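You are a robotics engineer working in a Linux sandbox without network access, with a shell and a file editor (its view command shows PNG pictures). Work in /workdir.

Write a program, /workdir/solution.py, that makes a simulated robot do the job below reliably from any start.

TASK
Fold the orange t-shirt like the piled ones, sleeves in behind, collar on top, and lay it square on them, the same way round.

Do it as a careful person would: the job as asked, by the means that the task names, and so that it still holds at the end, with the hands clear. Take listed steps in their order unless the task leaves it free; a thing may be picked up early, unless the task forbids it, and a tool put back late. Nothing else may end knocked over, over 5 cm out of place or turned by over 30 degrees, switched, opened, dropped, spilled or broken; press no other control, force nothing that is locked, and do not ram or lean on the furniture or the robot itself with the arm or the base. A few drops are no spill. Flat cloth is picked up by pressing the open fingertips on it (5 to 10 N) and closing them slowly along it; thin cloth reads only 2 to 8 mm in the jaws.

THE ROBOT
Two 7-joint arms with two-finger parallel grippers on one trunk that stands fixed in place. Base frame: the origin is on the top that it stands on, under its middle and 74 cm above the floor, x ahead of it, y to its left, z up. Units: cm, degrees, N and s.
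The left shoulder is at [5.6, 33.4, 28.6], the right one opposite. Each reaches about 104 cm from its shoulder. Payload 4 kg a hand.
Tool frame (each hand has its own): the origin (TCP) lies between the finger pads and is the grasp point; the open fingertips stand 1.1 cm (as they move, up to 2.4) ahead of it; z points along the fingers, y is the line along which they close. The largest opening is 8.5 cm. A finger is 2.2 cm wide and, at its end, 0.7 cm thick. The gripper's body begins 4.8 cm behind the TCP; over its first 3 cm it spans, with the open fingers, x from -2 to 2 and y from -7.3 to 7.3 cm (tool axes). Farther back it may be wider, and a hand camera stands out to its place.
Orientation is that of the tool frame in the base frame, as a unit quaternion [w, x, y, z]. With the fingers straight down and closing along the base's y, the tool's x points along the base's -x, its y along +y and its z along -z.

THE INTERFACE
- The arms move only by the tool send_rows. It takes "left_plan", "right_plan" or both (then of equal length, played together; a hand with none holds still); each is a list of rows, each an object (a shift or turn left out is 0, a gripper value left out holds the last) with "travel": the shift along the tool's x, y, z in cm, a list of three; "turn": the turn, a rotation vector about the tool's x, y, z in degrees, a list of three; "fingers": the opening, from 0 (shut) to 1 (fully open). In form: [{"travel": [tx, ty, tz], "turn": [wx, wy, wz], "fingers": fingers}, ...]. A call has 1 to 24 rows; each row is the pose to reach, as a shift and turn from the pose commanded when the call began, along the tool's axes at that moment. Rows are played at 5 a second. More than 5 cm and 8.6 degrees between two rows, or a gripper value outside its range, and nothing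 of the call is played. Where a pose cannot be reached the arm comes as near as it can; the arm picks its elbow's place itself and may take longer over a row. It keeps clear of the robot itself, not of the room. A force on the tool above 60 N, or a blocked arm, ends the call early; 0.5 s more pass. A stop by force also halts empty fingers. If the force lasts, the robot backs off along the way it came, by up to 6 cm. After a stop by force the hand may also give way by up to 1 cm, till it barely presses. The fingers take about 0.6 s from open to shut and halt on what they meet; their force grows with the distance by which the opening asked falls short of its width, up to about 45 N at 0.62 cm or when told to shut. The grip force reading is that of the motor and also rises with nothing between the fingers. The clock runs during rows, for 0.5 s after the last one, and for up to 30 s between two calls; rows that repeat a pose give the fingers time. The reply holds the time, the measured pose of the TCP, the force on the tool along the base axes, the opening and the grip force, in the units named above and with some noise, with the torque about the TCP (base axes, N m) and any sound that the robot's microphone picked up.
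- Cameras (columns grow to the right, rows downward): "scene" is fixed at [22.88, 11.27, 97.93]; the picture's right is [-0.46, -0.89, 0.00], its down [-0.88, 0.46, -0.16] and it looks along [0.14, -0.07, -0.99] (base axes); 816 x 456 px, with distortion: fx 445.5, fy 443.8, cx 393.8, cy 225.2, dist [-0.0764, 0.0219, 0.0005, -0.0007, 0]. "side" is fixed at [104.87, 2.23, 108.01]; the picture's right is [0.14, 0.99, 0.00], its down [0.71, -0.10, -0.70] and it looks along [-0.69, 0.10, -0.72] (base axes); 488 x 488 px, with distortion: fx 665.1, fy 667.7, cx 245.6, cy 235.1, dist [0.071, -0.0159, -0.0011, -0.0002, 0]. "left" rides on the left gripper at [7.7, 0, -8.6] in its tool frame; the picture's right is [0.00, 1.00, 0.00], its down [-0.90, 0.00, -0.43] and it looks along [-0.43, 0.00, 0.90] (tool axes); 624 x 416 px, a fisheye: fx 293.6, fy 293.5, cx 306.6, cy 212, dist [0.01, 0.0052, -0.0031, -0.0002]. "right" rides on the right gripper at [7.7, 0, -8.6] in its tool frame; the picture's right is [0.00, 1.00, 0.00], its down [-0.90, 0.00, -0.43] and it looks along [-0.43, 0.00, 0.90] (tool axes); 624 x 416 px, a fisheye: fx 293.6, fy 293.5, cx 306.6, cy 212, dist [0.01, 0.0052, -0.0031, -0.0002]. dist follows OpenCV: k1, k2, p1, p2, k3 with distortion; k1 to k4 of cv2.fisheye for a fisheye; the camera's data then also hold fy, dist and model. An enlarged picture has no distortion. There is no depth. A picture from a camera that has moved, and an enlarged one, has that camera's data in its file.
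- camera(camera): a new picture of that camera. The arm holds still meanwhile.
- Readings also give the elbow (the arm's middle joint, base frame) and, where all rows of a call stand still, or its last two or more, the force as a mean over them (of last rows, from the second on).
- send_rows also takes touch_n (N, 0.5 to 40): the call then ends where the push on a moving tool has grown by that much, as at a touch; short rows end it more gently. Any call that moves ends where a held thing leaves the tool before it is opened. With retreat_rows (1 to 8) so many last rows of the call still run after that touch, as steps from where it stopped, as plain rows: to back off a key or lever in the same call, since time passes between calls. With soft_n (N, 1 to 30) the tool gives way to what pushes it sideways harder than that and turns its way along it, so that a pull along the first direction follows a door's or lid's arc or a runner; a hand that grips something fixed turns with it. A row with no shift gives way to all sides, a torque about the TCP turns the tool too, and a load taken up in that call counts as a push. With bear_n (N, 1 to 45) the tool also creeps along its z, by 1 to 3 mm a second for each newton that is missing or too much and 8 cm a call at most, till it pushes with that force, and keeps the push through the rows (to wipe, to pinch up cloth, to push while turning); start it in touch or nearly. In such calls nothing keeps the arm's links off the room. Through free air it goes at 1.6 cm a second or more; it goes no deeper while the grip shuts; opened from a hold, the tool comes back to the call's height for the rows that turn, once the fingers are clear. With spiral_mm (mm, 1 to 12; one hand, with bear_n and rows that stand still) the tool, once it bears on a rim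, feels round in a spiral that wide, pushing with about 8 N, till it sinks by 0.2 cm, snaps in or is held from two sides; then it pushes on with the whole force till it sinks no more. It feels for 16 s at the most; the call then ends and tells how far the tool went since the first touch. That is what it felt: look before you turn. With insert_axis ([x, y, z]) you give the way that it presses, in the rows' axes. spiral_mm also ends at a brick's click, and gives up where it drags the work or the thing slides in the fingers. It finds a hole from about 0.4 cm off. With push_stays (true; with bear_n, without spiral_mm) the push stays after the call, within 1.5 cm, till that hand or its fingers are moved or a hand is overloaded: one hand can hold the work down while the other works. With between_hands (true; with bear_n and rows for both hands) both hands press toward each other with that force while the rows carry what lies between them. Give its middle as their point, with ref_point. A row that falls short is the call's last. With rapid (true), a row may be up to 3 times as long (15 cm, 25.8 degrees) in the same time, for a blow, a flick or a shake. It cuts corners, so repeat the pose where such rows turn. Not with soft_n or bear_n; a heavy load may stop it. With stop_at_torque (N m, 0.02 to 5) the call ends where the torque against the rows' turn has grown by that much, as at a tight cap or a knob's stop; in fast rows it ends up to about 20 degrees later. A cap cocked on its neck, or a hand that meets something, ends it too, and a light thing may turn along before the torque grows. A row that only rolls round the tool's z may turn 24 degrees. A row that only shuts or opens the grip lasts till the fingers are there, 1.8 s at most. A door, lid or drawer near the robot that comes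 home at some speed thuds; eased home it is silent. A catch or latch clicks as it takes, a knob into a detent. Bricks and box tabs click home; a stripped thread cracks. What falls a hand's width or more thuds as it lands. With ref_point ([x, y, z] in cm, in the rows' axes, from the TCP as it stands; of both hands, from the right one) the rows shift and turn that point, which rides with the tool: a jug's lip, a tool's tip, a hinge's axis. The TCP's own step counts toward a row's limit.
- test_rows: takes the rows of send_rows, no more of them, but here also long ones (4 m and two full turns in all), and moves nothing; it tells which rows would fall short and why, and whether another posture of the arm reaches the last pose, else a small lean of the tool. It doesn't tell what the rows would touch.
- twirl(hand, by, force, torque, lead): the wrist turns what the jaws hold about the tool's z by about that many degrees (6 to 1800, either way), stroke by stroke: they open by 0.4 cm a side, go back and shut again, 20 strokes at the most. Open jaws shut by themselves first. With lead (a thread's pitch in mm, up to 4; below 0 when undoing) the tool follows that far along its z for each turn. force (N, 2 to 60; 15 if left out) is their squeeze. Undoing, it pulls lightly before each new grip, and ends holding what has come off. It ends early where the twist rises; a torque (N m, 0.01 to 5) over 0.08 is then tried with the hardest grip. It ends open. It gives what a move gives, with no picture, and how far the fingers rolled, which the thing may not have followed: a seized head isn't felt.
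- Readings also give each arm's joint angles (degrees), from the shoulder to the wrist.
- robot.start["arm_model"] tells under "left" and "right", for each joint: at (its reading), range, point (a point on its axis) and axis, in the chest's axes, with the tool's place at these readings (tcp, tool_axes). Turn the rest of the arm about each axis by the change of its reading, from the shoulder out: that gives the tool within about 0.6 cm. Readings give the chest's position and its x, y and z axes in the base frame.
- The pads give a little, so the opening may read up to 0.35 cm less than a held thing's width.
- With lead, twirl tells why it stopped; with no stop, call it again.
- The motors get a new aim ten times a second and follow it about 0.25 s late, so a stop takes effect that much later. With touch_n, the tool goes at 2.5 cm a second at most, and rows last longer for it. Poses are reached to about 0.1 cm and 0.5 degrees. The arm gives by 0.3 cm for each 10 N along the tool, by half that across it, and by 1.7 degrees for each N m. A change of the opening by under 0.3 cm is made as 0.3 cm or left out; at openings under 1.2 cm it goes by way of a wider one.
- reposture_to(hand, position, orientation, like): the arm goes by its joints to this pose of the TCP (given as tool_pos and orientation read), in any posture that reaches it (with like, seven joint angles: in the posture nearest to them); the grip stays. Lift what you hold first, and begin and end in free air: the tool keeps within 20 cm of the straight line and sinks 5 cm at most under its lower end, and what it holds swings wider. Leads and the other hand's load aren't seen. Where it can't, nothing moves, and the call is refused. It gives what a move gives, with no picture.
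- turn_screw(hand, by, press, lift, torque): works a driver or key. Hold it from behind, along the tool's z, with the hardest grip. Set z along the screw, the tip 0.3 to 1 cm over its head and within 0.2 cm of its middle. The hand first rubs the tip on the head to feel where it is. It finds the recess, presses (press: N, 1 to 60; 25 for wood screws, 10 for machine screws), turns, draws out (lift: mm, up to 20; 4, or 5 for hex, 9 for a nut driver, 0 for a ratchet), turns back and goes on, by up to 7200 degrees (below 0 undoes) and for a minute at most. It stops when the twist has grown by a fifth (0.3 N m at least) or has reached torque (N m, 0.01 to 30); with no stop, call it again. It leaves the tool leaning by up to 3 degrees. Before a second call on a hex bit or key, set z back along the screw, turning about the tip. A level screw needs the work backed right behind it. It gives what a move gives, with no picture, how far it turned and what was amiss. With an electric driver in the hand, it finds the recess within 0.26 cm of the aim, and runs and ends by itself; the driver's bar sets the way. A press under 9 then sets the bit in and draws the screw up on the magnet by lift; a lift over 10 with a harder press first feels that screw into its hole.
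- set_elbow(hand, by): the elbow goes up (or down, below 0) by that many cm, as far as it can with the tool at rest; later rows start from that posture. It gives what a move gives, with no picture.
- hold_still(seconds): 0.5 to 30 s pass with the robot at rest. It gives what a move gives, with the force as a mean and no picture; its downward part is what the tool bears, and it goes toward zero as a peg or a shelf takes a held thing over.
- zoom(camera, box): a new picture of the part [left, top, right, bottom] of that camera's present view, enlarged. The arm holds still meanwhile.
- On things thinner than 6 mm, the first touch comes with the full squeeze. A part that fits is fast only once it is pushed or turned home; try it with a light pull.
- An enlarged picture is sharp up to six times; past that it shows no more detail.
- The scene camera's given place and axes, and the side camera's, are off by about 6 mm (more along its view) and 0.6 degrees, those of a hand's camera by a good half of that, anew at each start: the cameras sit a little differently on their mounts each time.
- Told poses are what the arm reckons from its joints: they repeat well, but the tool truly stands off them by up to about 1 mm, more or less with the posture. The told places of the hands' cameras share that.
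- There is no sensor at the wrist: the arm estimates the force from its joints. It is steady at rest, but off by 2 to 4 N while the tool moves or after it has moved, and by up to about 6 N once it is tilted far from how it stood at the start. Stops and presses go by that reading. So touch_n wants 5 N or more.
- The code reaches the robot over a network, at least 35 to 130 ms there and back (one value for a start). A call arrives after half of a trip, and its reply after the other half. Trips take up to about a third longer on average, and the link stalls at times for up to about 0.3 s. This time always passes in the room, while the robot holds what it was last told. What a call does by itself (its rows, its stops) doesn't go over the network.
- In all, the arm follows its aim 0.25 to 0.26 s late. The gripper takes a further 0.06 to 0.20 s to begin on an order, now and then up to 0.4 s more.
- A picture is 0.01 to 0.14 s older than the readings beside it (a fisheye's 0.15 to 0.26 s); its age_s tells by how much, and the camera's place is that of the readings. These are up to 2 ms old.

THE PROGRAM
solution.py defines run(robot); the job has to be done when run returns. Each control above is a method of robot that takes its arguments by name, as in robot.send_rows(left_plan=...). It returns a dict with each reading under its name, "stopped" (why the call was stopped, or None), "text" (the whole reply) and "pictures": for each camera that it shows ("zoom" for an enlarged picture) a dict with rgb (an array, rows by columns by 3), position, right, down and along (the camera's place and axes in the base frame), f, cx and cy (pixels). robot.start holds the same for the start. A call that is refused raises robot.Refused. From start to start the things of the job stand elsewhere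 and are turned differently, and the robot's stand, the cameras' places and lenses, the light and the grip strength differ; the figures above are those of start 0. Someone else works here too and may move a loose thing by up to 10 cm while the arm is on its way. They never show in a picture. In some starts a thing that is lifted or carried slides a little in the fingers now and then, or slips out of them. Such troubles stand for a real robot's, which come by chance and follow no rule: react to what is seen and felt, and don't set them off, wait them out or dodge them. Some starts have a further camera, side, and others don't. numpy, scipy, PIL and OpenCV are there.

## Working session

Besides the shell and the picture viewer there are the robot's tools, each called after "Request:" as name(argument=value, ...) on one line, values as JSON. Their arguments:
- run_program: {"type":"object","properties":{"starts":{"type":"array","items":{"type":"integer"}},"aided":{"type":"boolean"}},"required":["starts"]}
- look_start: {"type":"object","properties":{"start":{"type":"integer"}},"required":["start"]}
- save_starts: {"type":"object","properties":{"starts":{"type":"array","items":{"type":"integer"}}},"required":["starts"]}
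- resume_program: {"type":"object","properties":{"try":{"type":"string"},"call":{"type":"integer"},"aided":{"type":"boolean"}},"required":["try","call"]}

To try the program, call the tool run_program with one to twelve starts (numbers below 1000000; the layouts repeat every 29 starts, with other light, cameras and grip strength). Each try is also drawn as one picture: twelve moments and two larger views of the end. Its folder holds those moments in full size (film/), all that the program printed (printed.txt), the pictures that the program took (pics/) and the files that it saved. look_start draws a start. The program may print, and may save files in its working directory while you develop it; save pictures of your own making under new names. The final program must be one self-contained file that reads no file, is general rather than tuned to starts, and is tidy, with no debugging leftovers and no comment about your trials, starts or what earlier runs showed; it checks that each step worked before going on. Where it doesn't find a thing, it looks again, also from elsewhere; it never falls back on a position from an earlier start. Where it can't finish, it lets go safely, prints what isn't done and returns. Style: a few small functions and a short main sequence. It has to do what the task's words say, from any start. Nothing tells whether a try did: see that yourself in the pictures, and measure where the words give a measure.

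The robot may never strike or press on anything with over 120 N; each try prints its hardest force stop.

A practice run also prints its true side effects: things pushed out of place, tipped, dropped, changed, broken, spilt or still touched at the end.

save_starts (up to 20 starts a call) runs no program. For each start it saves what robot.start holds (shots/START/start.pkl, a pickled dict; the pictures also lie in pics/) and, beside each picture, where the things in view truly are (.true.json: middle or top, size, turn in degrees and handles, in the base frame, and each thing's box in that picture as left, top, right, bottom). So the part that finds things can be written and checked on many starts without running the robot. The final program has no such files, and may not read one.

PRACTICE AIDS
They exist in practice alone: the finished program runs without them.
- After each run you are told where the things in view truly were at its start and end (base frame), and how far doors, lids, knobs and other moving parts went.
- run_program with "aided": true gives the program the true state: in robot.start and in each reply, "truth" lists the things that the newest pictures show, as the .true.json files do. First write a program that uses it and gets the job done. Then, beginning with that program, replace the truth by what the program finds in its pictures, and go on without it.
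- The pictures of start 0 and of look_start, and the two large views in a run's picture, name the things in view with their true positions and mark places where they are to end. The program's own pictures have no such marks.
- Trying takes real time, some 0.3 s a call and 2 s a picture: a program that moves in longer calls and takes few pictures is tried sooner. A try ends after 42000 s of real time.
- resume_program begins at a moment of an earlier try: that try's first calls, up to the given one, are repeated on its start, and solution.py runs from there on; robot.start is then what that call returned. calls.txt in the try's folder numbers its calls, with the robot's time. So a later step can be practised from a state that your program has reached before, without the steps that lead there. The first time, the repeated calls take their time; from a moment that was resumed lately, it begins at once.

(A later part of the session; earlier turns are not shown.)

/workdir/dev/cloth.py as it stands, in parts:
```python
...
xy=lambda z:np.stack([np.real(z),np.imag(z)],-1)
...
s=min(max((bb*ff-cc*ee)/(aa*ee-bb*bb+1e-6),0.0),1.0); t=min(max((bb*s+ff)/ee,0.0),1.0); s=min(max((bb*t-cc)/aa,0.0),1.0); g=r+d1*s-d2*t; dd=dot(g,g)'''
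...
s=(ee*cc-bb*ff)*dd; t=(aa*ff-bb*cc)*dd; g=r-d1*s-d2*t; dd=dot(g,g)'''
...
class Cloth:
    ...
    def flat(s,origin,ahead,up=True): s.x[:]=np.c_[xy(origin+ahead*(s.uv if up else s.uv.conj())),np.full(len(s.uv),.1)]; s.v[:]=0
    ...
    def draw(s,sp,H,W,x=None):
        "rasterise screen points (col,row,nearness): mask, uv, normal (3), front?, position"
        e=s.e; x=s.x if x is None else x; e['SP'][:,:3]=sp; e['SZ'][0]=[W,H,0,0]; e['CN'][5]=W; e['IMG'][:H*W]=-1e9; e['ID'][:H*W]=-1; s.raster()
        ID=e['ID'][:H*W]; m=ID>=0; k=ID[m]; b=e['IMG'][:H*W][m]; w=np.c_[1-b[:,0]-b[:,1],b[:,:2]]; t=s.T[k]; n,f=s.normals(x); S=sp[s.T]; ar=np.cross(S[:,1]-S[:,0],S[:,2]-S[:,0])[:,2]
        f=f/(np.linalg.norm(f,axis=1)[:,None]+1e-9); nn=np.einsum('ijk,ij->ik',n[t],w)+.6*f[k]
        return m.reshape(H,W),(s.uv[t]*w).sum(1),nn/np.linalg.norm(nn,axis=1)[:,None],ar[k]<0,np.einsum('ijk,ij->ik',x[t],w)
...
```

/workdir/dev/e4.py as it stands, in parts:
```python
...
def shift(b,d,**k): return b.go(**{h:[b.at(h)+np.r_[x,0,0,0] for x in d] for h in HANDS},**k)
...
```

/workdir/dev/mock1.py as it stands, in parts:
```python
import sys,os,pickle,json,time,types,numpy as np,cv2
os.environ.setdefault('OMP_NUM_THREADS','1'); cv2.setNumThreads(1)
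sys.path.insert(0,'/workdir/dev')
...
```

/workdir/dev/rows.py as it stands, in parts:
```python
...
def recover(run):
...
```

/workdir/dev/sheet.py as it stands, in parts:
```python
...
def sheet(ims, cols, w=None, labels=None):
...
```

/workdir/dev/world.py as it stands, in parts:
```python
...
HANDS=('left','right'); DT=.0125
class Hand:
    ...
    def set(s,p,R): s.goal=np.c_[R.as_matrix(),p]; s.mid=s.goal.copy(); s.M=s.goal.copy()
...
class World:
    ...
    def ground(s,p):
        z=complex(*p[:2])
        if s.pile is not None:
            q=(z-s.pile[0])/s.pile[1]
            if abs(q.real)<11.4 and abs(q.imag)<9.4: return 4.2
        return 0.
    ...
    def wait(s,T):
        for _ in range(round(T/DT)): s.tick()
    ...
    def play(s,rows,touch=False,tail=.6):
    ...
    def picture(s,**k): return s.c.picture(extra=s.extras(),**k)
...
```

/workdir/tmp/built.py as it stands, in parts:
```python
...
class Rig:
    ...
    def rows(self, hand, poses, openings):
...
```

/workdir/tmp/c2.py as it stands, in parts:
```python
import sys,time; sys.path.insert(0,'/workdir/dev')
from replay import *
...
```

View /workdir/tmp/a.png

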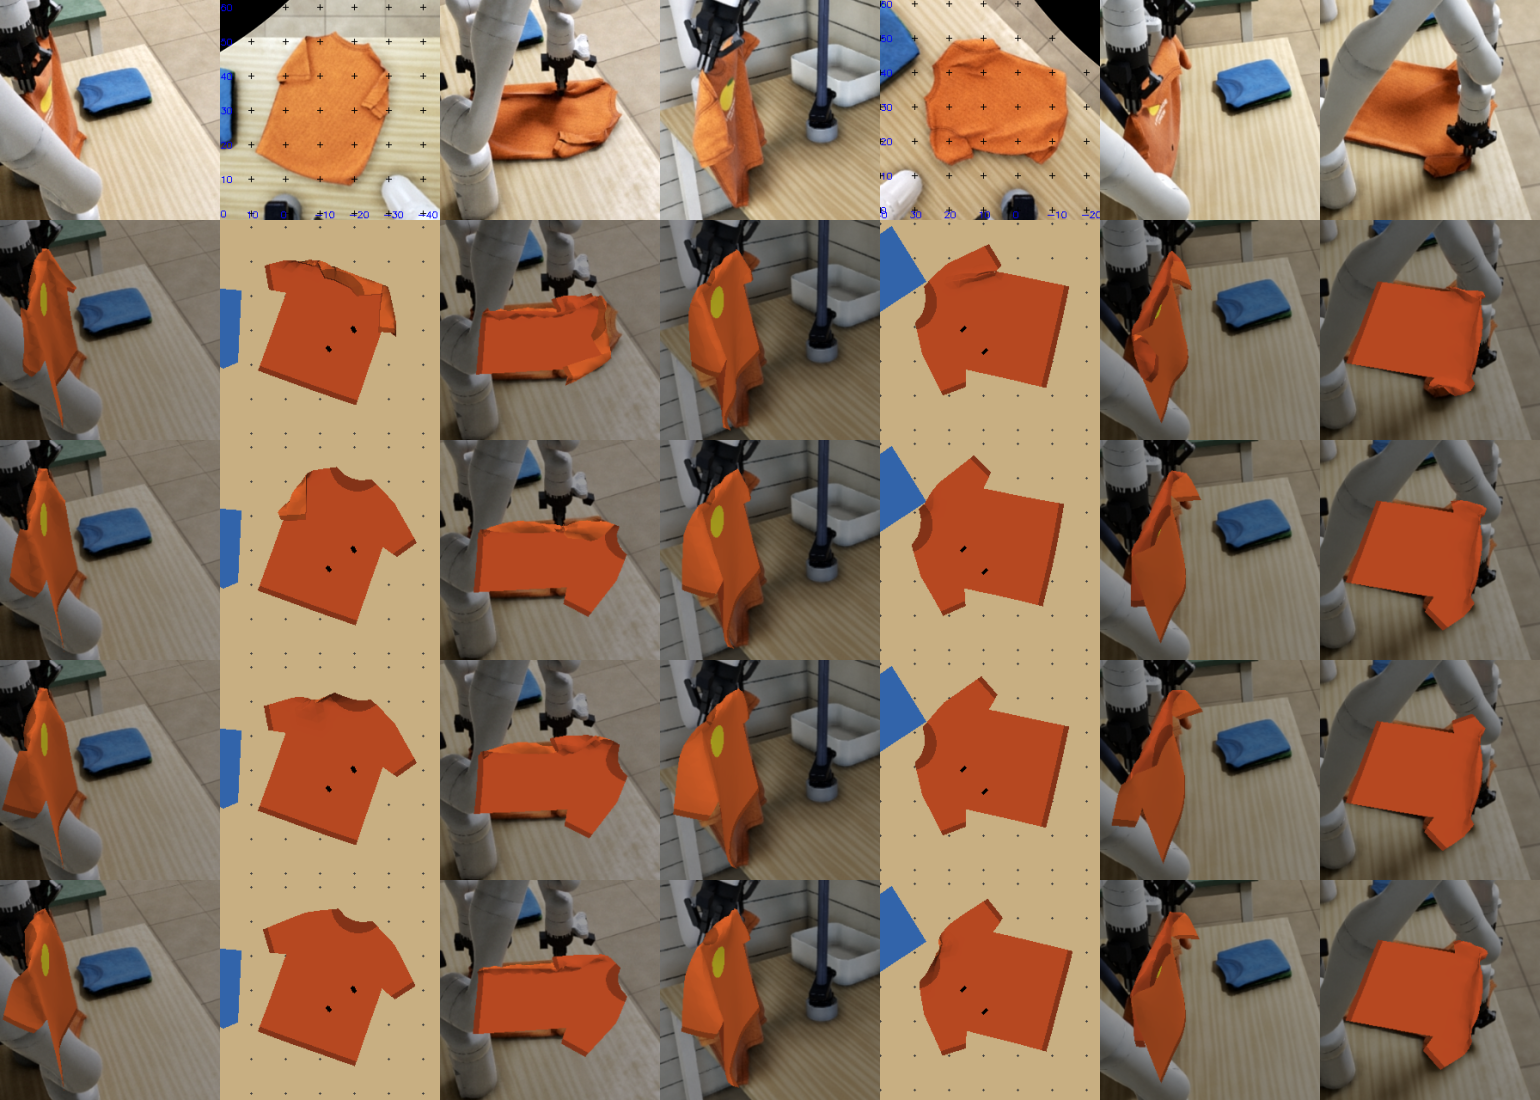

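```bash
cd /workdir && cat > dev/bench.py <<'E'
import os; os.environ['OMP_NUM_THREADS']='1'
import sys,time; sys.path.insert(0,'/workdir/dev')
from world import *; from sheet import sheet; from multiprocessing import Pool
cv2.setNumThreads(1)
heading=lambda d:np.exp(1j*np.radians(d)); bearing=lambda z:np.degrees(np.angle(z))
def P(place,height,yaw,lean=0): return np.stack(np.broadcast_arrays(np.real(place),np.imag(place),height,yaw,np.real(lean),np.imag(lean)),-1).astype(float)
def turned(p): return Rot.from_rotvec([p[5],-p[4],0],degrees=True)*Rot.from_euler('xz',[180,p[3]],degrees=True)
CL=[dict(B=7),dict(B=13),dict(B=22),dict(B=10,h=1.9),dict(B=8,h=2.55,kind='grid'),dict(B=14,h=2.0,kind='grid',MUS=.4,MUT=.9)]
class Bench(World):
    def __init__(s,**k): super().__init__(**k); s.p={}; s.film=[]
    def put(s,poses,w):
        for h in HANDS:
            p=poses.get(h,P(99,60,0)); R=turned(p); s.h[h].set(p[:3]-R.apply([0,0,2.4]),R); s.h[h].w=s.h[h].wg=w; s.p[h]=p.copy()
    def go(s,ways,w=None,step=4.4,touch=False,tail=.6):
        ways={h:np.vstack([s.p[h],way]) for h,way in ways.items()}; legs=np.abs(np.diff(list(ways.values()),axis=1))
        cnt=np.ceil(np.maximum(np.linalg.norm(legs[...,:3],axis=2)/step,(np.linalg.norm(legs[...,4:],axis=2)+legs[...,3])/8.2).max(0)+1e-6).astype(int)
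        ts=np.concatenate([k+np.arange(1,c+1)/c for k,c in enumerate(cnt)]); ws=np.repeat(np.broadcast_to(np.array(w,object),cnt.shape),cnt); rows=[]
        for t,w in zip(ts,ws):
            row={}
            for h,way in ways.items(): p=np.array([np.interp(t,np.arange(len(way)),c) for c in way.T]); R=turned(p); row[h]=(p[:3]-R.apply([0,0,2.4]),R,w)
            rows.append(row)
        r=s.play(rows,touch,tail)
        for h,way in ways.items(): s.p[h]=way[-1].copy(); g=s.h[h].goal; s.p[h][:3]=g[:,3]+2.4*g[:,2]
        return r
    def pinch(s,grips,gape=3,shift=0):
        "grips: {hand: pose at z=0 where the shut fingers end}; shift: where the open hand starts from"
        sh={h:P(shift[h] if isinstance(shift,dict) else shift,0,0) for h in grips}
        s.put({h:g+sh[h]+P(0,s.ground(g)+6,0) for h,g in grips.items()},gape); s.go({h:[s.p[h]-P(0,3,0)] for h in grips},tail=0)
        s.go({h:[s.p[h]-P(0,.01,0)] for h in grips},tail=0)
        for h in grips: s.go({h:[s.p[h]-P(0,4.5,0)]},touch=True,tail=.25)
        s.go({h:s.p[h]-np.array([.33,.66,1,1])[:,None]*sh[h] for h in grips},[gape*.7,gape*.4,.4,0],tail=.3)
    def shot(s,**k): s.film.append(s.picture(**k))
    def heights(s,S=4,half=30,centre=None):
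        c=s.c; o=(c.x.max(0)+c.x.min(0))/2 if centre is None else np.r_[xy(centre),0]; N=2*half*S; m,uv,n,front,pos=c.draw(np.c_[N/2-S*(c.x[:,1]-o[1]),N/2-S*(c.x[:,0]-o[0]),c.x[:,2]],N,N); return uv,n,front,pos
def table(f,variants,cloths=CL,out='/workdir/tmp/a.png',w=None,fmt=str):
    jobs=[(v,k) for v in variants for k in cloths]
    with Pool(2) as p: R=p.starmap(f,jobs,1)
    n=len(cloths)
    for j,v in enumerate(variants): print(j,v,' | '.join(fmt(r[0]) for r in R[j*n:j*n+n]))
    m=len(R[0][1])
    if m: cv2.imwrite(out,sheet([R[j*n+i][1][q] for j in range(len(variants)) for q in range(m) for i in range(n)],n,w,[j if i==0 else '' for j in range(len(variants)) for q in range(m) for i in range(n)]))
E
cat > tmp/b1.py <<'E'
import sys; sys.path.insert(0,'/workdir/dev')
from bench import *
def side(b,sg,v):
    strip=v.get('strip',9.0); gape=v.get('gape',3); out=1j*sg; tang=v.get('tang'); end=v.get('end',1.4); lean=v.get('lean',0)
    tips=[-15.3+22.6j*sg,v.get('hemx',-39)+15.3j*sg]; inset=v.get('inset',.9 if tang else gape-.3)
    a=np.radians([0,45,90,135,180]); ways={}
    for h,t in zip(HANDS,tips):
        g=t-out*inset; r=abs(g.imag)-strip; z=(v.get('arc',.8)*r+.5)*np.sin(a)+end*a/np.pi
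        ways[h]=P(g-out*(r+v.get('more',0)/2)*(1-np.cos(a)),z,90 if tang else 0,-out*lean*(np.cos(a) if tang else (np.cos(a)-1)/2))
    b.pinch({h:w[0] for h,w in ways.items()},gape,0 if tang else out*gape/2*v.get('sh',.85))
    b.go({h:w[1:] for h,w in ways.items()},step=3)
    sw=v.get('sweep',4.5); dz=v.get('dz',[0,.2,.8])
    b.go({h:b.p[h]+P(-out*sw*np.array([0,.5,1,1]),[*dz,8],0) for h in HANDS},v.get('open',2.5)); b.wait(.5)
def f(v,k):
    b=Bench(**k); b.c.flat(0,1,False)
    for sg in (1,-1): side(b,sg,v)
    uv,n,front,pos=b.heights(); b.shot(S=5,half=24)
    return '%.1f %.1f w%.0f'%(pos[:,2].max(),pos[:,2].mean(),np.ptp(pos[:,1])),[i[:,45:-45] .transpose(1,0,2) for i in b.film]
if __name__=='__main__':
    table(f,eval(sys.argv[1]))
E
time python3 tmp/b1.py "[{},dict(end=.8,dz=[0,0,0],sweep=6),dict(gape=2),dict(tang=1),dict(tang=1,lean=30),dict(tang=1,end=3,sweep=0),dict(lean=45)]"
```

```text
0 {} 3.7 1.1 w18 | 2.6 0.9 w18 | 2.8 1.1 w20 | 2.2 0.8 w17 | 3.7 0.7 w15 | 1.0 0.4 w18
1 {'end': 0.8, 'dz': [0, 0, 0], 'sweep': 6} 3.9 1.0 w19 | 3.5 1.2 w18 | 2.5 1.1 w22 | 2.3 0.7 w17 | 3.0 0.7 w16 | 2.0 0.5 w18
2 {'gape': 2} 2.7 0.9 w19 | 2.7 0.9 w19 | 2.5 0.5 w27 | 3.5 0.8 w17 | 1.6 0.6 w16 | 2.2 0.7 w16
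3 {'tang': 1} 4.0 1.4 w18 | 4.0 1.5 w19 | 3.4 1.6 w18 | 3.2 1.2 w14 | 4.7 1.2 w18 | 3.1 0.8 w16
4 {'tang': 1, 'lean': 30} 4.1 1.4 w16 | 4.2 1.4 w17 | 5.0 1.8 w14 | 3.1 1.2 w14 | 4.0 1.5 w15 | 3.0 0.8 w17
5 {'tang': 1, 'end': 3, 'sweep': 0} 3.4 1.5 w16 | 2.9 1.4 w18 | 3.0 1.6 w18 | 3.1 1.2 w16 | 2.7 1.2 w13 | 4.1 1.0 w17
6 {'lean': 45} 4.1 1.1 w18 | 3.0 1.0 w22 | 1.6 0.2 w31 | 2.0 0.7 w19 | 4.2 0.6 w21 | 2.2 0.5 w19
real	1m44.390s
user	3m23.769s
sys	0m0.136s
```

View /workdir/tmp/a.png

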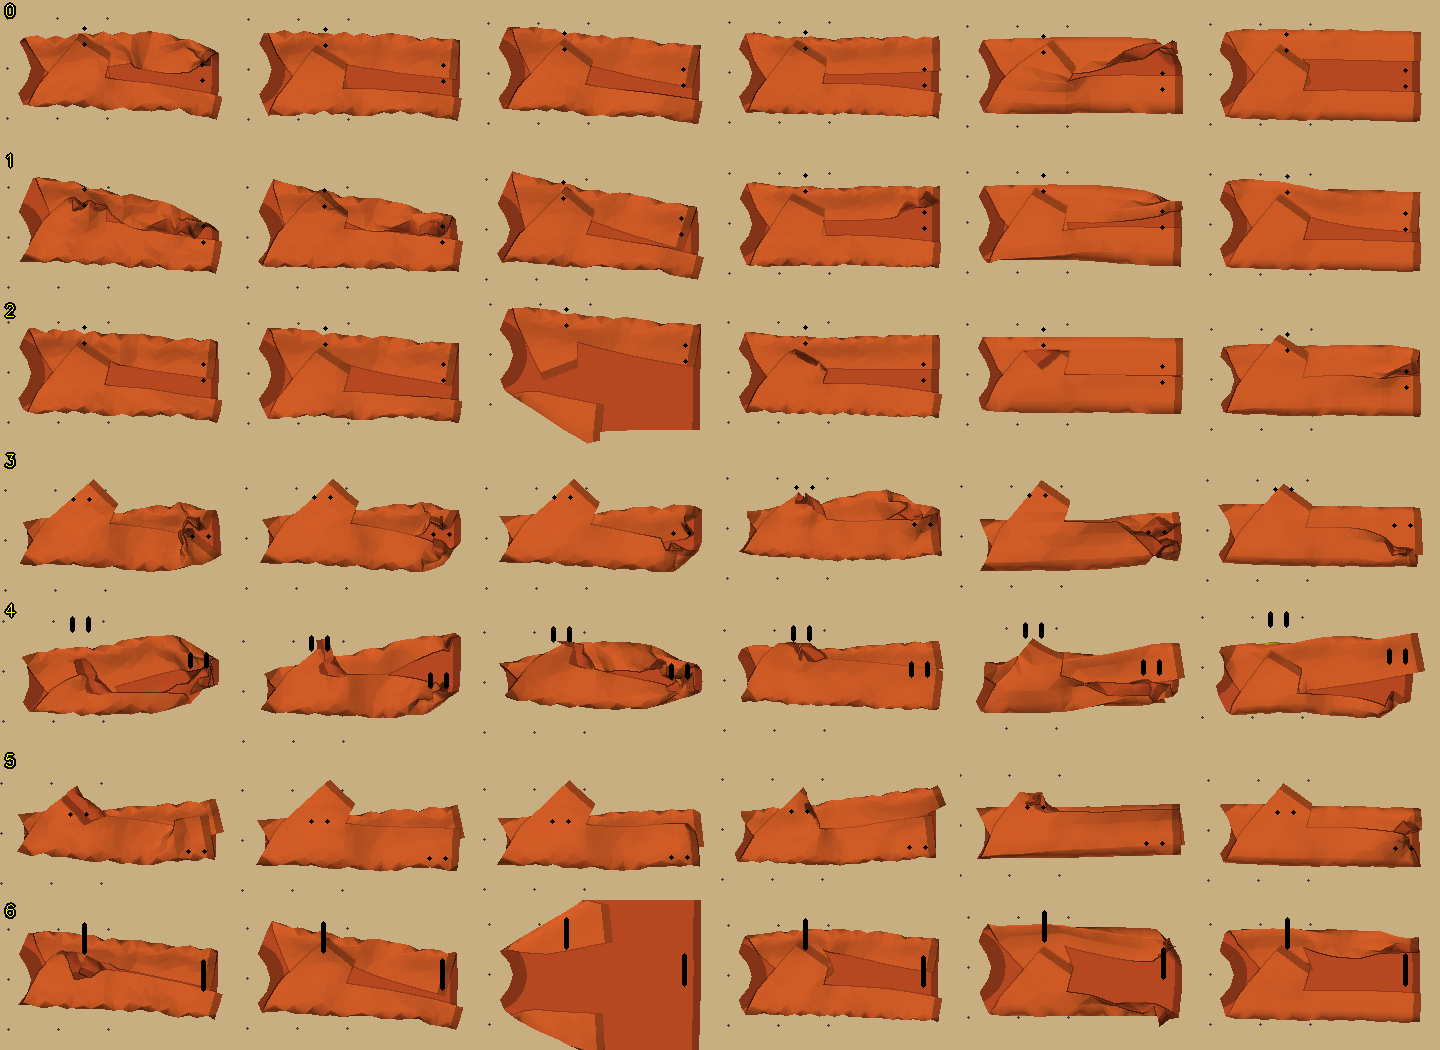

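```bash
cd /workdir && for s in 5 24; do grep -E 'open_out' runs/013_start$s/log.txt | grep -v -E 'scene|check_un|press' | head -9 | sed -E 's/ q\[[^]]*\]//g; s/!! None.*//; s/ ff[0-9]+//g' | cut -c1-175; done; ls runs/013_start5/pics/*_s*.png runs/013_start24/pics/*_s*.png | xargs -n1 basename | tr '\n' ' ' | cut -c1-100; python3 - <<'E'
import sys,glob; sys.path.insert(0,'dev')
from rows import recover; from sheet import sheet; import cv2
ims=[];L=[]
for s in (5,24):
    for e in recover('013_start%d'%s):
        if 'pic' in e and e['n']<40 and e['what'].endswith('open_out') : im=cv2.imread(e['pic']); im=im[:,150:-100] if 'scene' in e['pic'] else im; ims.append(cv2.resize(im,(390,390))); L.append('%d %d'%(s,e['n']))
cv2.imwrite('tmp/a.png',sheet(ims,4,None,L))
E
```

```text
22 t53.1 w792 open_out/look_for_shirt/look_at right TRUTH own [[34.4,1.7,2.5],[49.3,13.6,1],[46.1,11.4,0.1],[35.8,-25.5,0.5]] neck [38.8,-6.8,0.2] open 0.35 top 4.3
23 t58.4 w809 open_out/pinch/travel  | l [48.2,13.3,12.1,-123.7,0.2,-0.1] F[3,0,-0] w3.56 | r [35.4,-25.9,12.2,75.7,-2.7,-10.4] F[-2,-3,2] w3.52 
26 t59.9 w827 lay_flat/open_out/pinch  | l [48.1,13.1,1.3,-123.7,-0.1,0.5] F[1,1,0] w3.56 | r [35.4,-25.8,1.5,75.4,-2.8,-10.1] F[-0,-0,3] w3.52 
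30 t70.9 w1369 lay_flat/open_out/carry  | l [12.9,20.3,34.7,-89.9,-5,8.8] F[1,-0,-1] w0.36 | r [13,-20.5,34.9,90,0,-10.2] F[0,-3,0] w0.68 
32 t70.9 w1382 lay_flat/open_out side TRUTH own [[6.1,4.3,27.7],[12.6,21.1,34.4],[12.5,17.2,33.6],[13,-20.4,35.1]] neck [11.4,-2.9,21.9] open 0.27 top 37.1
33 t73.6 w1480 lay_flat/open_out/stretch  | l [12.9,23.8,34.8,-89.9,-5,8.8] F[1,0,-1] w0.36 | r [13,-24,34.9,90,0,-10.1] F[2,0,0] w0.68 !! stopped in row 2 (right hand): the f
34 t77.0 w1710 lay_flat/open_out/carry  | l [50.1,23.4,1.1,-90.2,0.1,2] F[0,-1,-2] w0.36 | r [49.9,-23.5,1,90.3,-0.4,-1.9] F[0,0,2] w0.68 
36 t77.0 w1730 lay_flat/open_out side TRUTH own [[37.1,-0.9,0.2],[49.8,24.1,0.6],[49.4,20.1,0.7],[49.9,-23.3,1.2]] neck [39.3,-3.6,0.8] open 0.34 top 3.5
37 t80.2 w1810 open_out/let_go/glide  | l [52.1,23.4,13,-90.2,0.2,2] F[2,0,-1] w2.56 | r [51.8,-23.5,12.9,90.3,-0.2,-1.9] F[-0,-1,2] w2.48 
23 t50.9 w791 open_out/look_for_shirt/look_at left TRUTH own [[36.8,18,0.2],[57.7,17.2,1.6],[59.3,14.9,0.6],[21.4,-3.9,0.1]] neck [40.7,4.8,1.1] open 0.4 top 4.3
24 t54.9 w802 open_out/pinch/travel  | l [57.1,15.6,11.9,22.5,-0.1,-0] F[1,0,2] w4.16 | r [21,-4.6,12.1,43.3,-4.1,-3.6] F[1,1,1] w4.2 
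27 t57.0 w833 lay_flat/open_out/pinch  | l [57.2,15.7,1.3,22.8,0.2,-0.1] F[0,0,2] w4.2 | r [21,-4.3,1.4,43.7,-3.4,-3.8] F[0,1,-0] w4.2 
31 t71.1 w1396 lay_flat/open_out/carry  | l [62.5,38.8,34.9,79.8,9.8,0.6] F[2,-0,-1] w0.44 | r [55.3,-1.8,34.6,79.9,9.8,-0] F[0,1,-1] w0.64 
33 t71.1 w1405 lay_flat/open_out side TRUTH own [[54.2,20.4,19.3],[62.4,39.7,35.5],[62.9,40.6,34.8],[55.4,-1.3,34.6]] neck [58.2,17.5,23.8] open 0.22 top 37.4
34 t73.2 w1485 lay_flat/open_out/stretch  | l [63,41.1,34.9,79.5,9.7,0.2] F[2,-2,0] w0.44 | r [54.8,-4.1,34.7,80.1,9.8,0.3] F[1,4,-1] w0.64 !! stopped in row 2 (right hand): t
35 t76.6 w1610 lay_flat/open_out/carry  | l [26.3,46.9,1,80.6,-1.4,-12.3] F[1,-2,2] w0.44 | r [18.7,2.6,1,80,0.2,-0.3] F[2,5,1] w0.64 
37 t76.6 w1618 lay_flat/open_out side TRUTH own [[33.9,22.8,0.2],[26.4,47.9,1.4],[26.7,48.4,0.3],[18.7,3.1,0.9]] neck [30.4,21.9,2.2] open 0.28 top 4.1
38 t78.6 w1661 open_out/let_go/glide  | l [24.4,47.3,13,80.5,-2,-12.1] F[1,1,0] w2.56 | r [16.7,2.9,12.9,80.1,0.2,-0.3] F[-0,1,-1] w2.56 
000_scene.png 000_side.png 022_scene.png 023_side.png 025_scene.png 026_side.png 041_scene.png 042_s
```

View /workdir/tmp/a.png

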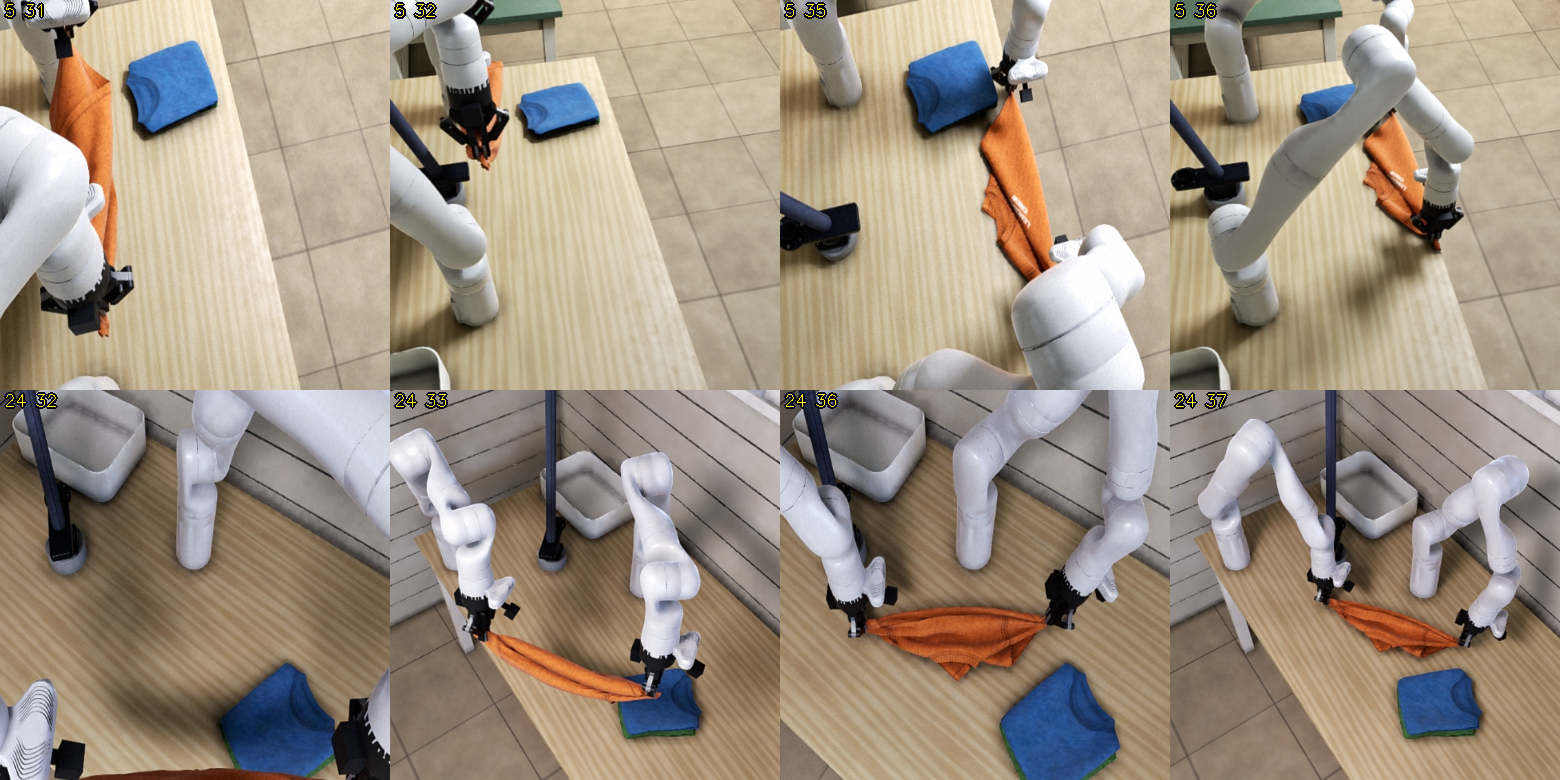

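```bash
cd /workdir; ls; ls dev tmp runs | head -150; wc -l src/*.py dev/*.py
```

```text
dev
pics
runs
shots
solution.py
src
start0
tmp
dev:
base0.py
base1.py
bench.py
build.py
cam.py
cloth.py
e1.py
e2.py
e3.py
e4.py
harness.py
ids.py
jit.py
kin.py
mock0.py
mock1.py
replay.py
rows.py
sheet.py
story.py
tops.py
variants.py
world.py

runs:
003_start9
004_start9
005_start0
005_start1
005_start12
005_start17
005_start2
005_start21
005_start26
005_start3
005_start4
005_start5
005_start6
005_start7
006_start3
006_start4
008_start125
008_start154
008_start38
008_start67
008_start9
008_start96
009_start9
010_start38
011_start290
011_start291
011_start292
011_start294
011_start297
011_start299
011_start301
011_start302
011_start307
011_start308
011_start310
011_start312
012_start10
012_start12
012_start20
012_start24
012_start5
012_start9
013_start10
013_start12
013_start20
013_start24
013_start5
013_start9

tmp:
a.png
b.png
b1.py
built.py
c1.py
c2.py
c3.py
heap.pkl
log.txt
m0.txt
m1.txt
m2.txt
mock0.png
mock1.png
mock10.png
mock11.png
mock12.png
mock16.png
mock17.png
mock2.png
mock20.png
mock21.png
mock24.png
mock25.png
mock26.png
mock3.png
mock4.png
mock5.png
mock6.png
mock7.png
mock9.png
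rows_013_start10.pkl
rows_013_start12.pkl
rows_013_start20.pkl
rows_013_start24.pkl
rows_013_start5.pkl
rows_013_start9.pkl
st10.png
st20.png
st24.png
st5.png
st9.png
story.png
t1.py
t2.py
t3.py
t4.py
t5.py
t6.py
t7.py
t8.py
t9.py
tables.pkl
v.py
    59 src/a_base.py
   201 src/b_see.py
   244 src/c_arm.py
   482 src/d_job.py
    50 dev/base0.py
    80 dev/base1.py
    41 dev/bench.py
     4 dev/build.py
    24 dev/cam.py
   172 dev/cloth.py
    16 dev/e1.py
     6 dev/e2.py
    24 dev/e3.py
    76 dev/e4.py
    49 dev/harness.py
     2 dev/ids.py
   126 dev/jit.py
     8 dev/kin.py
    31 dev/mock0.py
   164 dev/mock1.py
    28 dev/replay.py
    33 dev/rows.py
    13 dev/sheet.py
    19 dev/story.py
    14 dev/tops.py
     7 dev/variants.py
   103 dev/world.py
  2076 total
```

```bash
cd /workdir; cat src/a_base.py src/b_see.py
```

```text
"""Fold the orange t-shirt like the piled ones and lay it square on them.

Places on the table are complex numbers (x + iy, cm) and directions are unit complex numbers.
A tool pose is [x, y, z, yaw, lean x, lean y]: the fingers point down but for the lean, and
yaw is the bearing of the hand's camera.
"""
import itertools
from collections import namedtuple

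import cv2
import numpy as np
from scipy import ndimage
from scipy.spatial import cKDTree
from scipy.spatial.transform import Rotation


class Setback(Exception):
    """A step did not come out as it should."""


def heading(degrees):
    return np.exp(1j * np.radians(degrees))


def bearing(direction):
    return np.degrees(np.angle(direction))


def unit(vector):
    return vector / (np.abs(vector) + 1e-9)


def wrap(degrees):
    return (degrees + 180) % 360 - 180


def over(value):
    return np.maximum(value, 0)


def xy(places):
    return np.stack([np.real(places), np.imag(places)], -1)


def trace(corners, step=0.5):
    """Evenly spaced points along a line through the corners."""
    corners = np.asarray(corners, complex)
    along = np.r_[0, np.cumsum(np.abs(np.diff(corners)))]
    return np.interp(np.arange(step / 2, along[-1], step), along, corners)


class Frame(namedtuple("Frame", "origin ahead")):
    """A place and a direction on the table; local points are ahead + i * leftward."""

    def world(self, local):
        return self.origin + self.ahead * local

    def local(self, world):
        return (world - self.origin) / self.ahead


# ---------------------------------------------------------------- seeing

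CELL = 0.25
MAP_CORNER = -20 - 90j
MAP = MAP_CORNER + CELL * (np.arange(480)[:, None] + 1j * np.arange(720))


def lookup(layer, places):
    """The values of a map layer at these places."""
    cells = np.rint(xy(np.asarray(places) - MAP_CORNER) / CELL).astype(int)
    return layer[np.clip(cells[..., 0], 0, MAP.shape[0] - 1), np.clip(cells[..., 1], 0, MAP.shape[1] - 1)]


def disc(radius):
    size = 2 * round(radius / CELL) + 1
    return cv2.getStructuringElement(cv2.MORPH_ELLIPSE, (size, size))


def morph(mask, operation, radius):
    return cv2.morphologyEx(mask.astype(np.uint8), operation, disc(radius)) > 0


def depth_in(mask):
    """How far each cell lies inside the mask, in cm; below 0 outside."""
    inside, outside = (cv2.distanceTransform(m.astype(np.uint8), cv2.DIST_L2, 5) for m in (mask, ~mask))
    return CELL * np.clip(inside - outside - np.where(mask, 0.5, -0.5), -400, 400)


def largest(mask):
    labels, count = ndimage.label(mask)
    return labels == 1 + np.argmax(np.bincount(labels.ravel())[1:]) if count else mask


def area(mask):
    return mask.sum() * CELL ** 2


def outline(mask):
    """The points round a mask, anticlockwise."""
    ring = max(cv2.findContours(mask.astype(np.uint8), cv2.RETR_EXTERNAL, cv2.CHAIN_APPROX_NONE)[0], key=len)
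    return trace(MAP[ring[:, 0, 1], ring[:, 0, 0]], CELL)


def from_above(picture, height):
    """A hand camera's picture redrawn on the map, for things at that height; black where unseen."""
    rays = np.dstack([MAP.real, MAP.imag, np.full(MAP.shape, height)]) - picture["position"]
    right, down, along = (rays @ np.asarray(picture[axis]) for axis in ("right", "down", "along"))
    off_axis = np.hypot(right, down) + 1e-9
    angle = np.arctan2(off_axis, along)
    scale = angle * np.polyval([*picture["dist"][3::-1], 1], angle ** 2) / off_axis
    columns = np.where(angle < 1.05, right * scale * picture["f"] + picture["cx"], -9)
    rows = down * scale * picture["fy"] + picture["cy"]
    return cv2.remap(picture["rgb"], columns.astype(np.float32), rows.astype(np.float32), cv2.INTER_LINEAR)


def tints(image, blur):
    """Redness, yellowness and brightness of each cell."""
    smooth = cv2.GaussianBlur(image.astype(np.float32), (0, 0), blur / CELL)
    red, green, blue = np.log(smooth + 6).transpose(2, 0, 1)
    return red - green, green - blue, smooth.max(2)


View = namedtuple("View", "shirt printed blue seen")


def read_view(picture, height=0.4):
    """Masks of the orange shirt, its yellow print, the blue pile and all that the picture shows."""
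    image = from_above(picture, height)
    redness, yellowness, brightness = tints(image, 0.2)
    seen = morph(brightness > 28, cv2.MORPH_OPEN, 0.5)
    bare = seen & (np.abs(redness - 0.2) < 0.3)
    bare_red, bare_yellow = (np.median(tint[bare]) if bare.any() else 0.2 for tint in (redness, yellowness))
    orange = seen & (redness > bare_red + 0.26)
    if area(orange) > 50:
        orange &= redness > (bare_red + np.percentile(redness[orange], 30)) / 2 - 0.03
    printed = morph(seen & ~orange & (yellowness > bare_yellow + 0.45), cv2.MORPH_OPEN, 0.5)
    printed &= morph(orange, cv2.MORPH_DILATE, 3)
    shirt = morph(morph(orange | printed, cv2.MORPH_CLOSE, 0.5), cv2.MORPH_OPEN, 0.5)
    shirt = ndimage.binary_fill_holes(largest(shirt))
    blue = largest(morph(seen & (redness + yellowness < bare_red + bare_yellow - 0.65), cv2.MORPH_OPEN, 0.5))
    return View(shirt, printed & shirt, ndimage.binary_fill_holes(blue), seen)


def grain_of(image):
    """The run of the stripes at each cell, as a doubled angle; long where they are all parallel."""
    shade = np.log(image[..., 1].astype(np.float32) + 6)
    slope_x, slope_y = np.gradient(cv2.GaussianBlur(shade, (0, 0), 1) - cv2.GaussianBlur(shade, (0, 0), 4))
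    return ndimage.gaussian_filter(unit((slope_x + 1j * slope_y) ** 2), 1.5 / CELL)


def woodiness(picture):
    """How much each cell looks like the top before the robot (-2 to 2, 0 if unknown), and its grain."""
    image, view = from_above(picture, 0), read_view(picture)
    redness, yellowness, brightness = tints(image, 0.7)
    cloth = morph(view.shirt | view.blue, cv2.MORPH_DILATE, 4)
    known = morph(view.seen & (brightness > 55), cv2.MORPH_ERODE, 2.5) & ~cloth
    sample = known & (np.abs(MAP - 20) < 25)
    hue, grain = yellowness - 1.7 * redness, grain_of(image)
    run = unit((grain * np.abs(grain) ** 6)[sample].sum())
    score = np.clip((hue - np.percentile(hue[sample], 60)) / 0.03 + 1.2, -1, 1)
    score += np.clip(((grain / run).real - 0.45) / 0.25, -1, 1)
    return np.where(cloth, 1, score * known), run


def find_table(pictures):
    """The bare table top: the rectangle that holds the most wood, less what stands on it."""
    scores, runs = zip(*map(woodiness, pictures))
    wood, places = ((np.sum(scores, 0) - 0.3) * (MAP.real > 10))[::2, ::2].ravel(), MAP[::2, ::2].ravel()
    best = -np.inf
    for across in np.sqrt(unit(sum(runs))) * heading(np.arange(-2, 2.1)):
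        ways = across * 1j ** np.arange(4)
        reach = (places / ways[:, None]).real
        least = (FOOTINGS / ways[:, None]).real.max(1) + 4
        edges = least + 20
        for side in [*range(4)] * 2:
            within = np.delete(reach < edges[:, None], side, 0).all(0) & (reach[side] > least[side])
            gain = np.cumsum(np.bincount((2 * (reach[side, within] - least[side])).astype(int), wood[within], 1))
            edges[side] = least[side] + (1 + np.argmax(gain)) / 2
        total = wood[(reach < edges[:, None]).all(0)].sum()
        if total > best:
            best, top = total, ((MAP / ways[:, None, None]).real < edges[:, None, None]).all(0)
    foreign = ndimage.gaussian_filter(np.max(scores, 0), 2 / CELL) < 0.2
    foreign = morph(foreign & top & (MAP.real > 20), cv2.MORPH_OPEN, 4)
    return top, morph(foreign, cv2.MORPH_DILATE, 4)


Box = namedtuple("Box", "frame length width")
PILE_TOP = 4.2


def find_pile(view):
    """The top shirt of the pile, its frame pointing to the collar; None if it is not in full view."""
    if area(view.blue) < 200 or (morph(view.blue, cv2.MORPH_DILATE, 1.5) & view.shirt).sum() > 150:
        return None
    middle, size, angle = cv2.minAreaRect(xy(outline(view.blue)).astype(np.float32))
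    width, length = sorted(size)
    frame = Frame(complex(*middle), heading(angle + 90 * (size[1] > size[0])))
    local = frame.local(MAP[view.blue])
    central = local.real[np.abs(local.imag) < 2]
    if central.max() + central.min() > 0:
        frame = Frame(frame.origin, -frame.ahead)
    return Box(frame, length, width) if area(view.blue) > 0.85 * length * width else None


# The flat shirt from the middle between its neck points: toward the collar + i * across.
NECK, SHOULDER, CUFF, ARMPIT, HEM = 5.35j, -4.2 + 14j, -12.7 + 24.3j, -17.4 + 15.3j, -41.5 + 15.3j
NECKLINE = [np.conj(NECK), -1.4 - 2.6j, -1.7, -1.4 + 2.6j, NECK]
UPPER_EDGE = [[-2 - 9.5j, *NECKLINE, SHOULDER, CUFF, -18.6 + 20.3j, ARMPIT]]
YOKE = [[-2.7 - 11j, *NECKLINE, -2.7 + 11j]]
SKIRT = [[HEM + 17, HEM, np.conj(HEM), np.conj(HEM) + 17]]


def mirrored(edges):
    return [np.conj(edge[::-1]) for edge in edges]


def frames_round(frame, shift, turn, shifts=5, turns=5):
    steps = np.linspace(-shift, shift, shifts)
    x, y, angle = (grid.reshape(-1, 1) for grid in np.meshgrid(steps, steps, np.linspace(-turn, turn, turns)))
    return Frame(frame.origin + x + 1j * y, frame.ahead * heading(angle))


def match(mask, edges, near=None):
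    """The frame in which these anticlockwise edges lie best on the mask's outline, and their misfit in cm."""
    lines = [trace(edge, 1.0) for edge in edges]
    inward = np.concatenate([1j * unit(np.gradient(line)) for line in lines])
    points, depth = np.concatenate(lines), depth_in(mask)
    pivot = points.mean()
    probes, wanted = np.r_[points + 0.6 * inward, points - 0.6 * inward] - pivot, np.repeat([0.6, -0.6], len(points))

    def best(frames, every=1):
        misses = np.minimum(np.abs(lookup(depth, frames.world(probes[::every])) - wanted[::every]), 2.5)
        errors = np.sqrt((misses ** 2).mean(1))
        return [(errors[k], Frame(frames.origin[k, 0], frames.ahead[k, 0])) for k in np.argsort(errors)[:12]]

    if near:
        seeds = best(frames_round(Frame(near.world(pivot), near.ahead), 6, 16, 13, 9))[:1]
    else:
        spots = MAP[::5, ::5][depth[::5, ::5] > -3]
        origins, angles = (grid.reshape(-1, 1) for grid in np.meshgrid(spots, np.arange(0, 360, 8)))
        seeds = best(Frame(origins, heading(angles)), 3)
    for shift, turn in ((1, 4), (0.3, 1.2)):
        seeds = [best(frames_round(frame, shift, turn))[0] for _, frame in seeds]
    error, frame = min(seeds, key=lambda seed: seed[0])
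    return Frame(frame.world(-pivot), frame.ahead), error


def corner_at(mask, tip):
    """A frame at a place on the mask's outline that points out of the mask."""
    return Frame(tip, unit(tip - MAP[mask & (np.abs(MAP - tip) < 5)].mean()))


def box_round(mask, ahead):
    """The tightest box round a mask that points roughly that way."""
    directions = ahead * heading(np.arange(-20, 20.1, 0.5))
    local = xy(outline(mask) / directions[:, None])
    low, high = np.percentile(local, [2, 98], axis=1)
    k = np.argmin((high - low).prod(1))
    return Box(Frame(complex(*(high + low)[k] / 2) * directions[k], directions[k]), *(high - low)[k])
```

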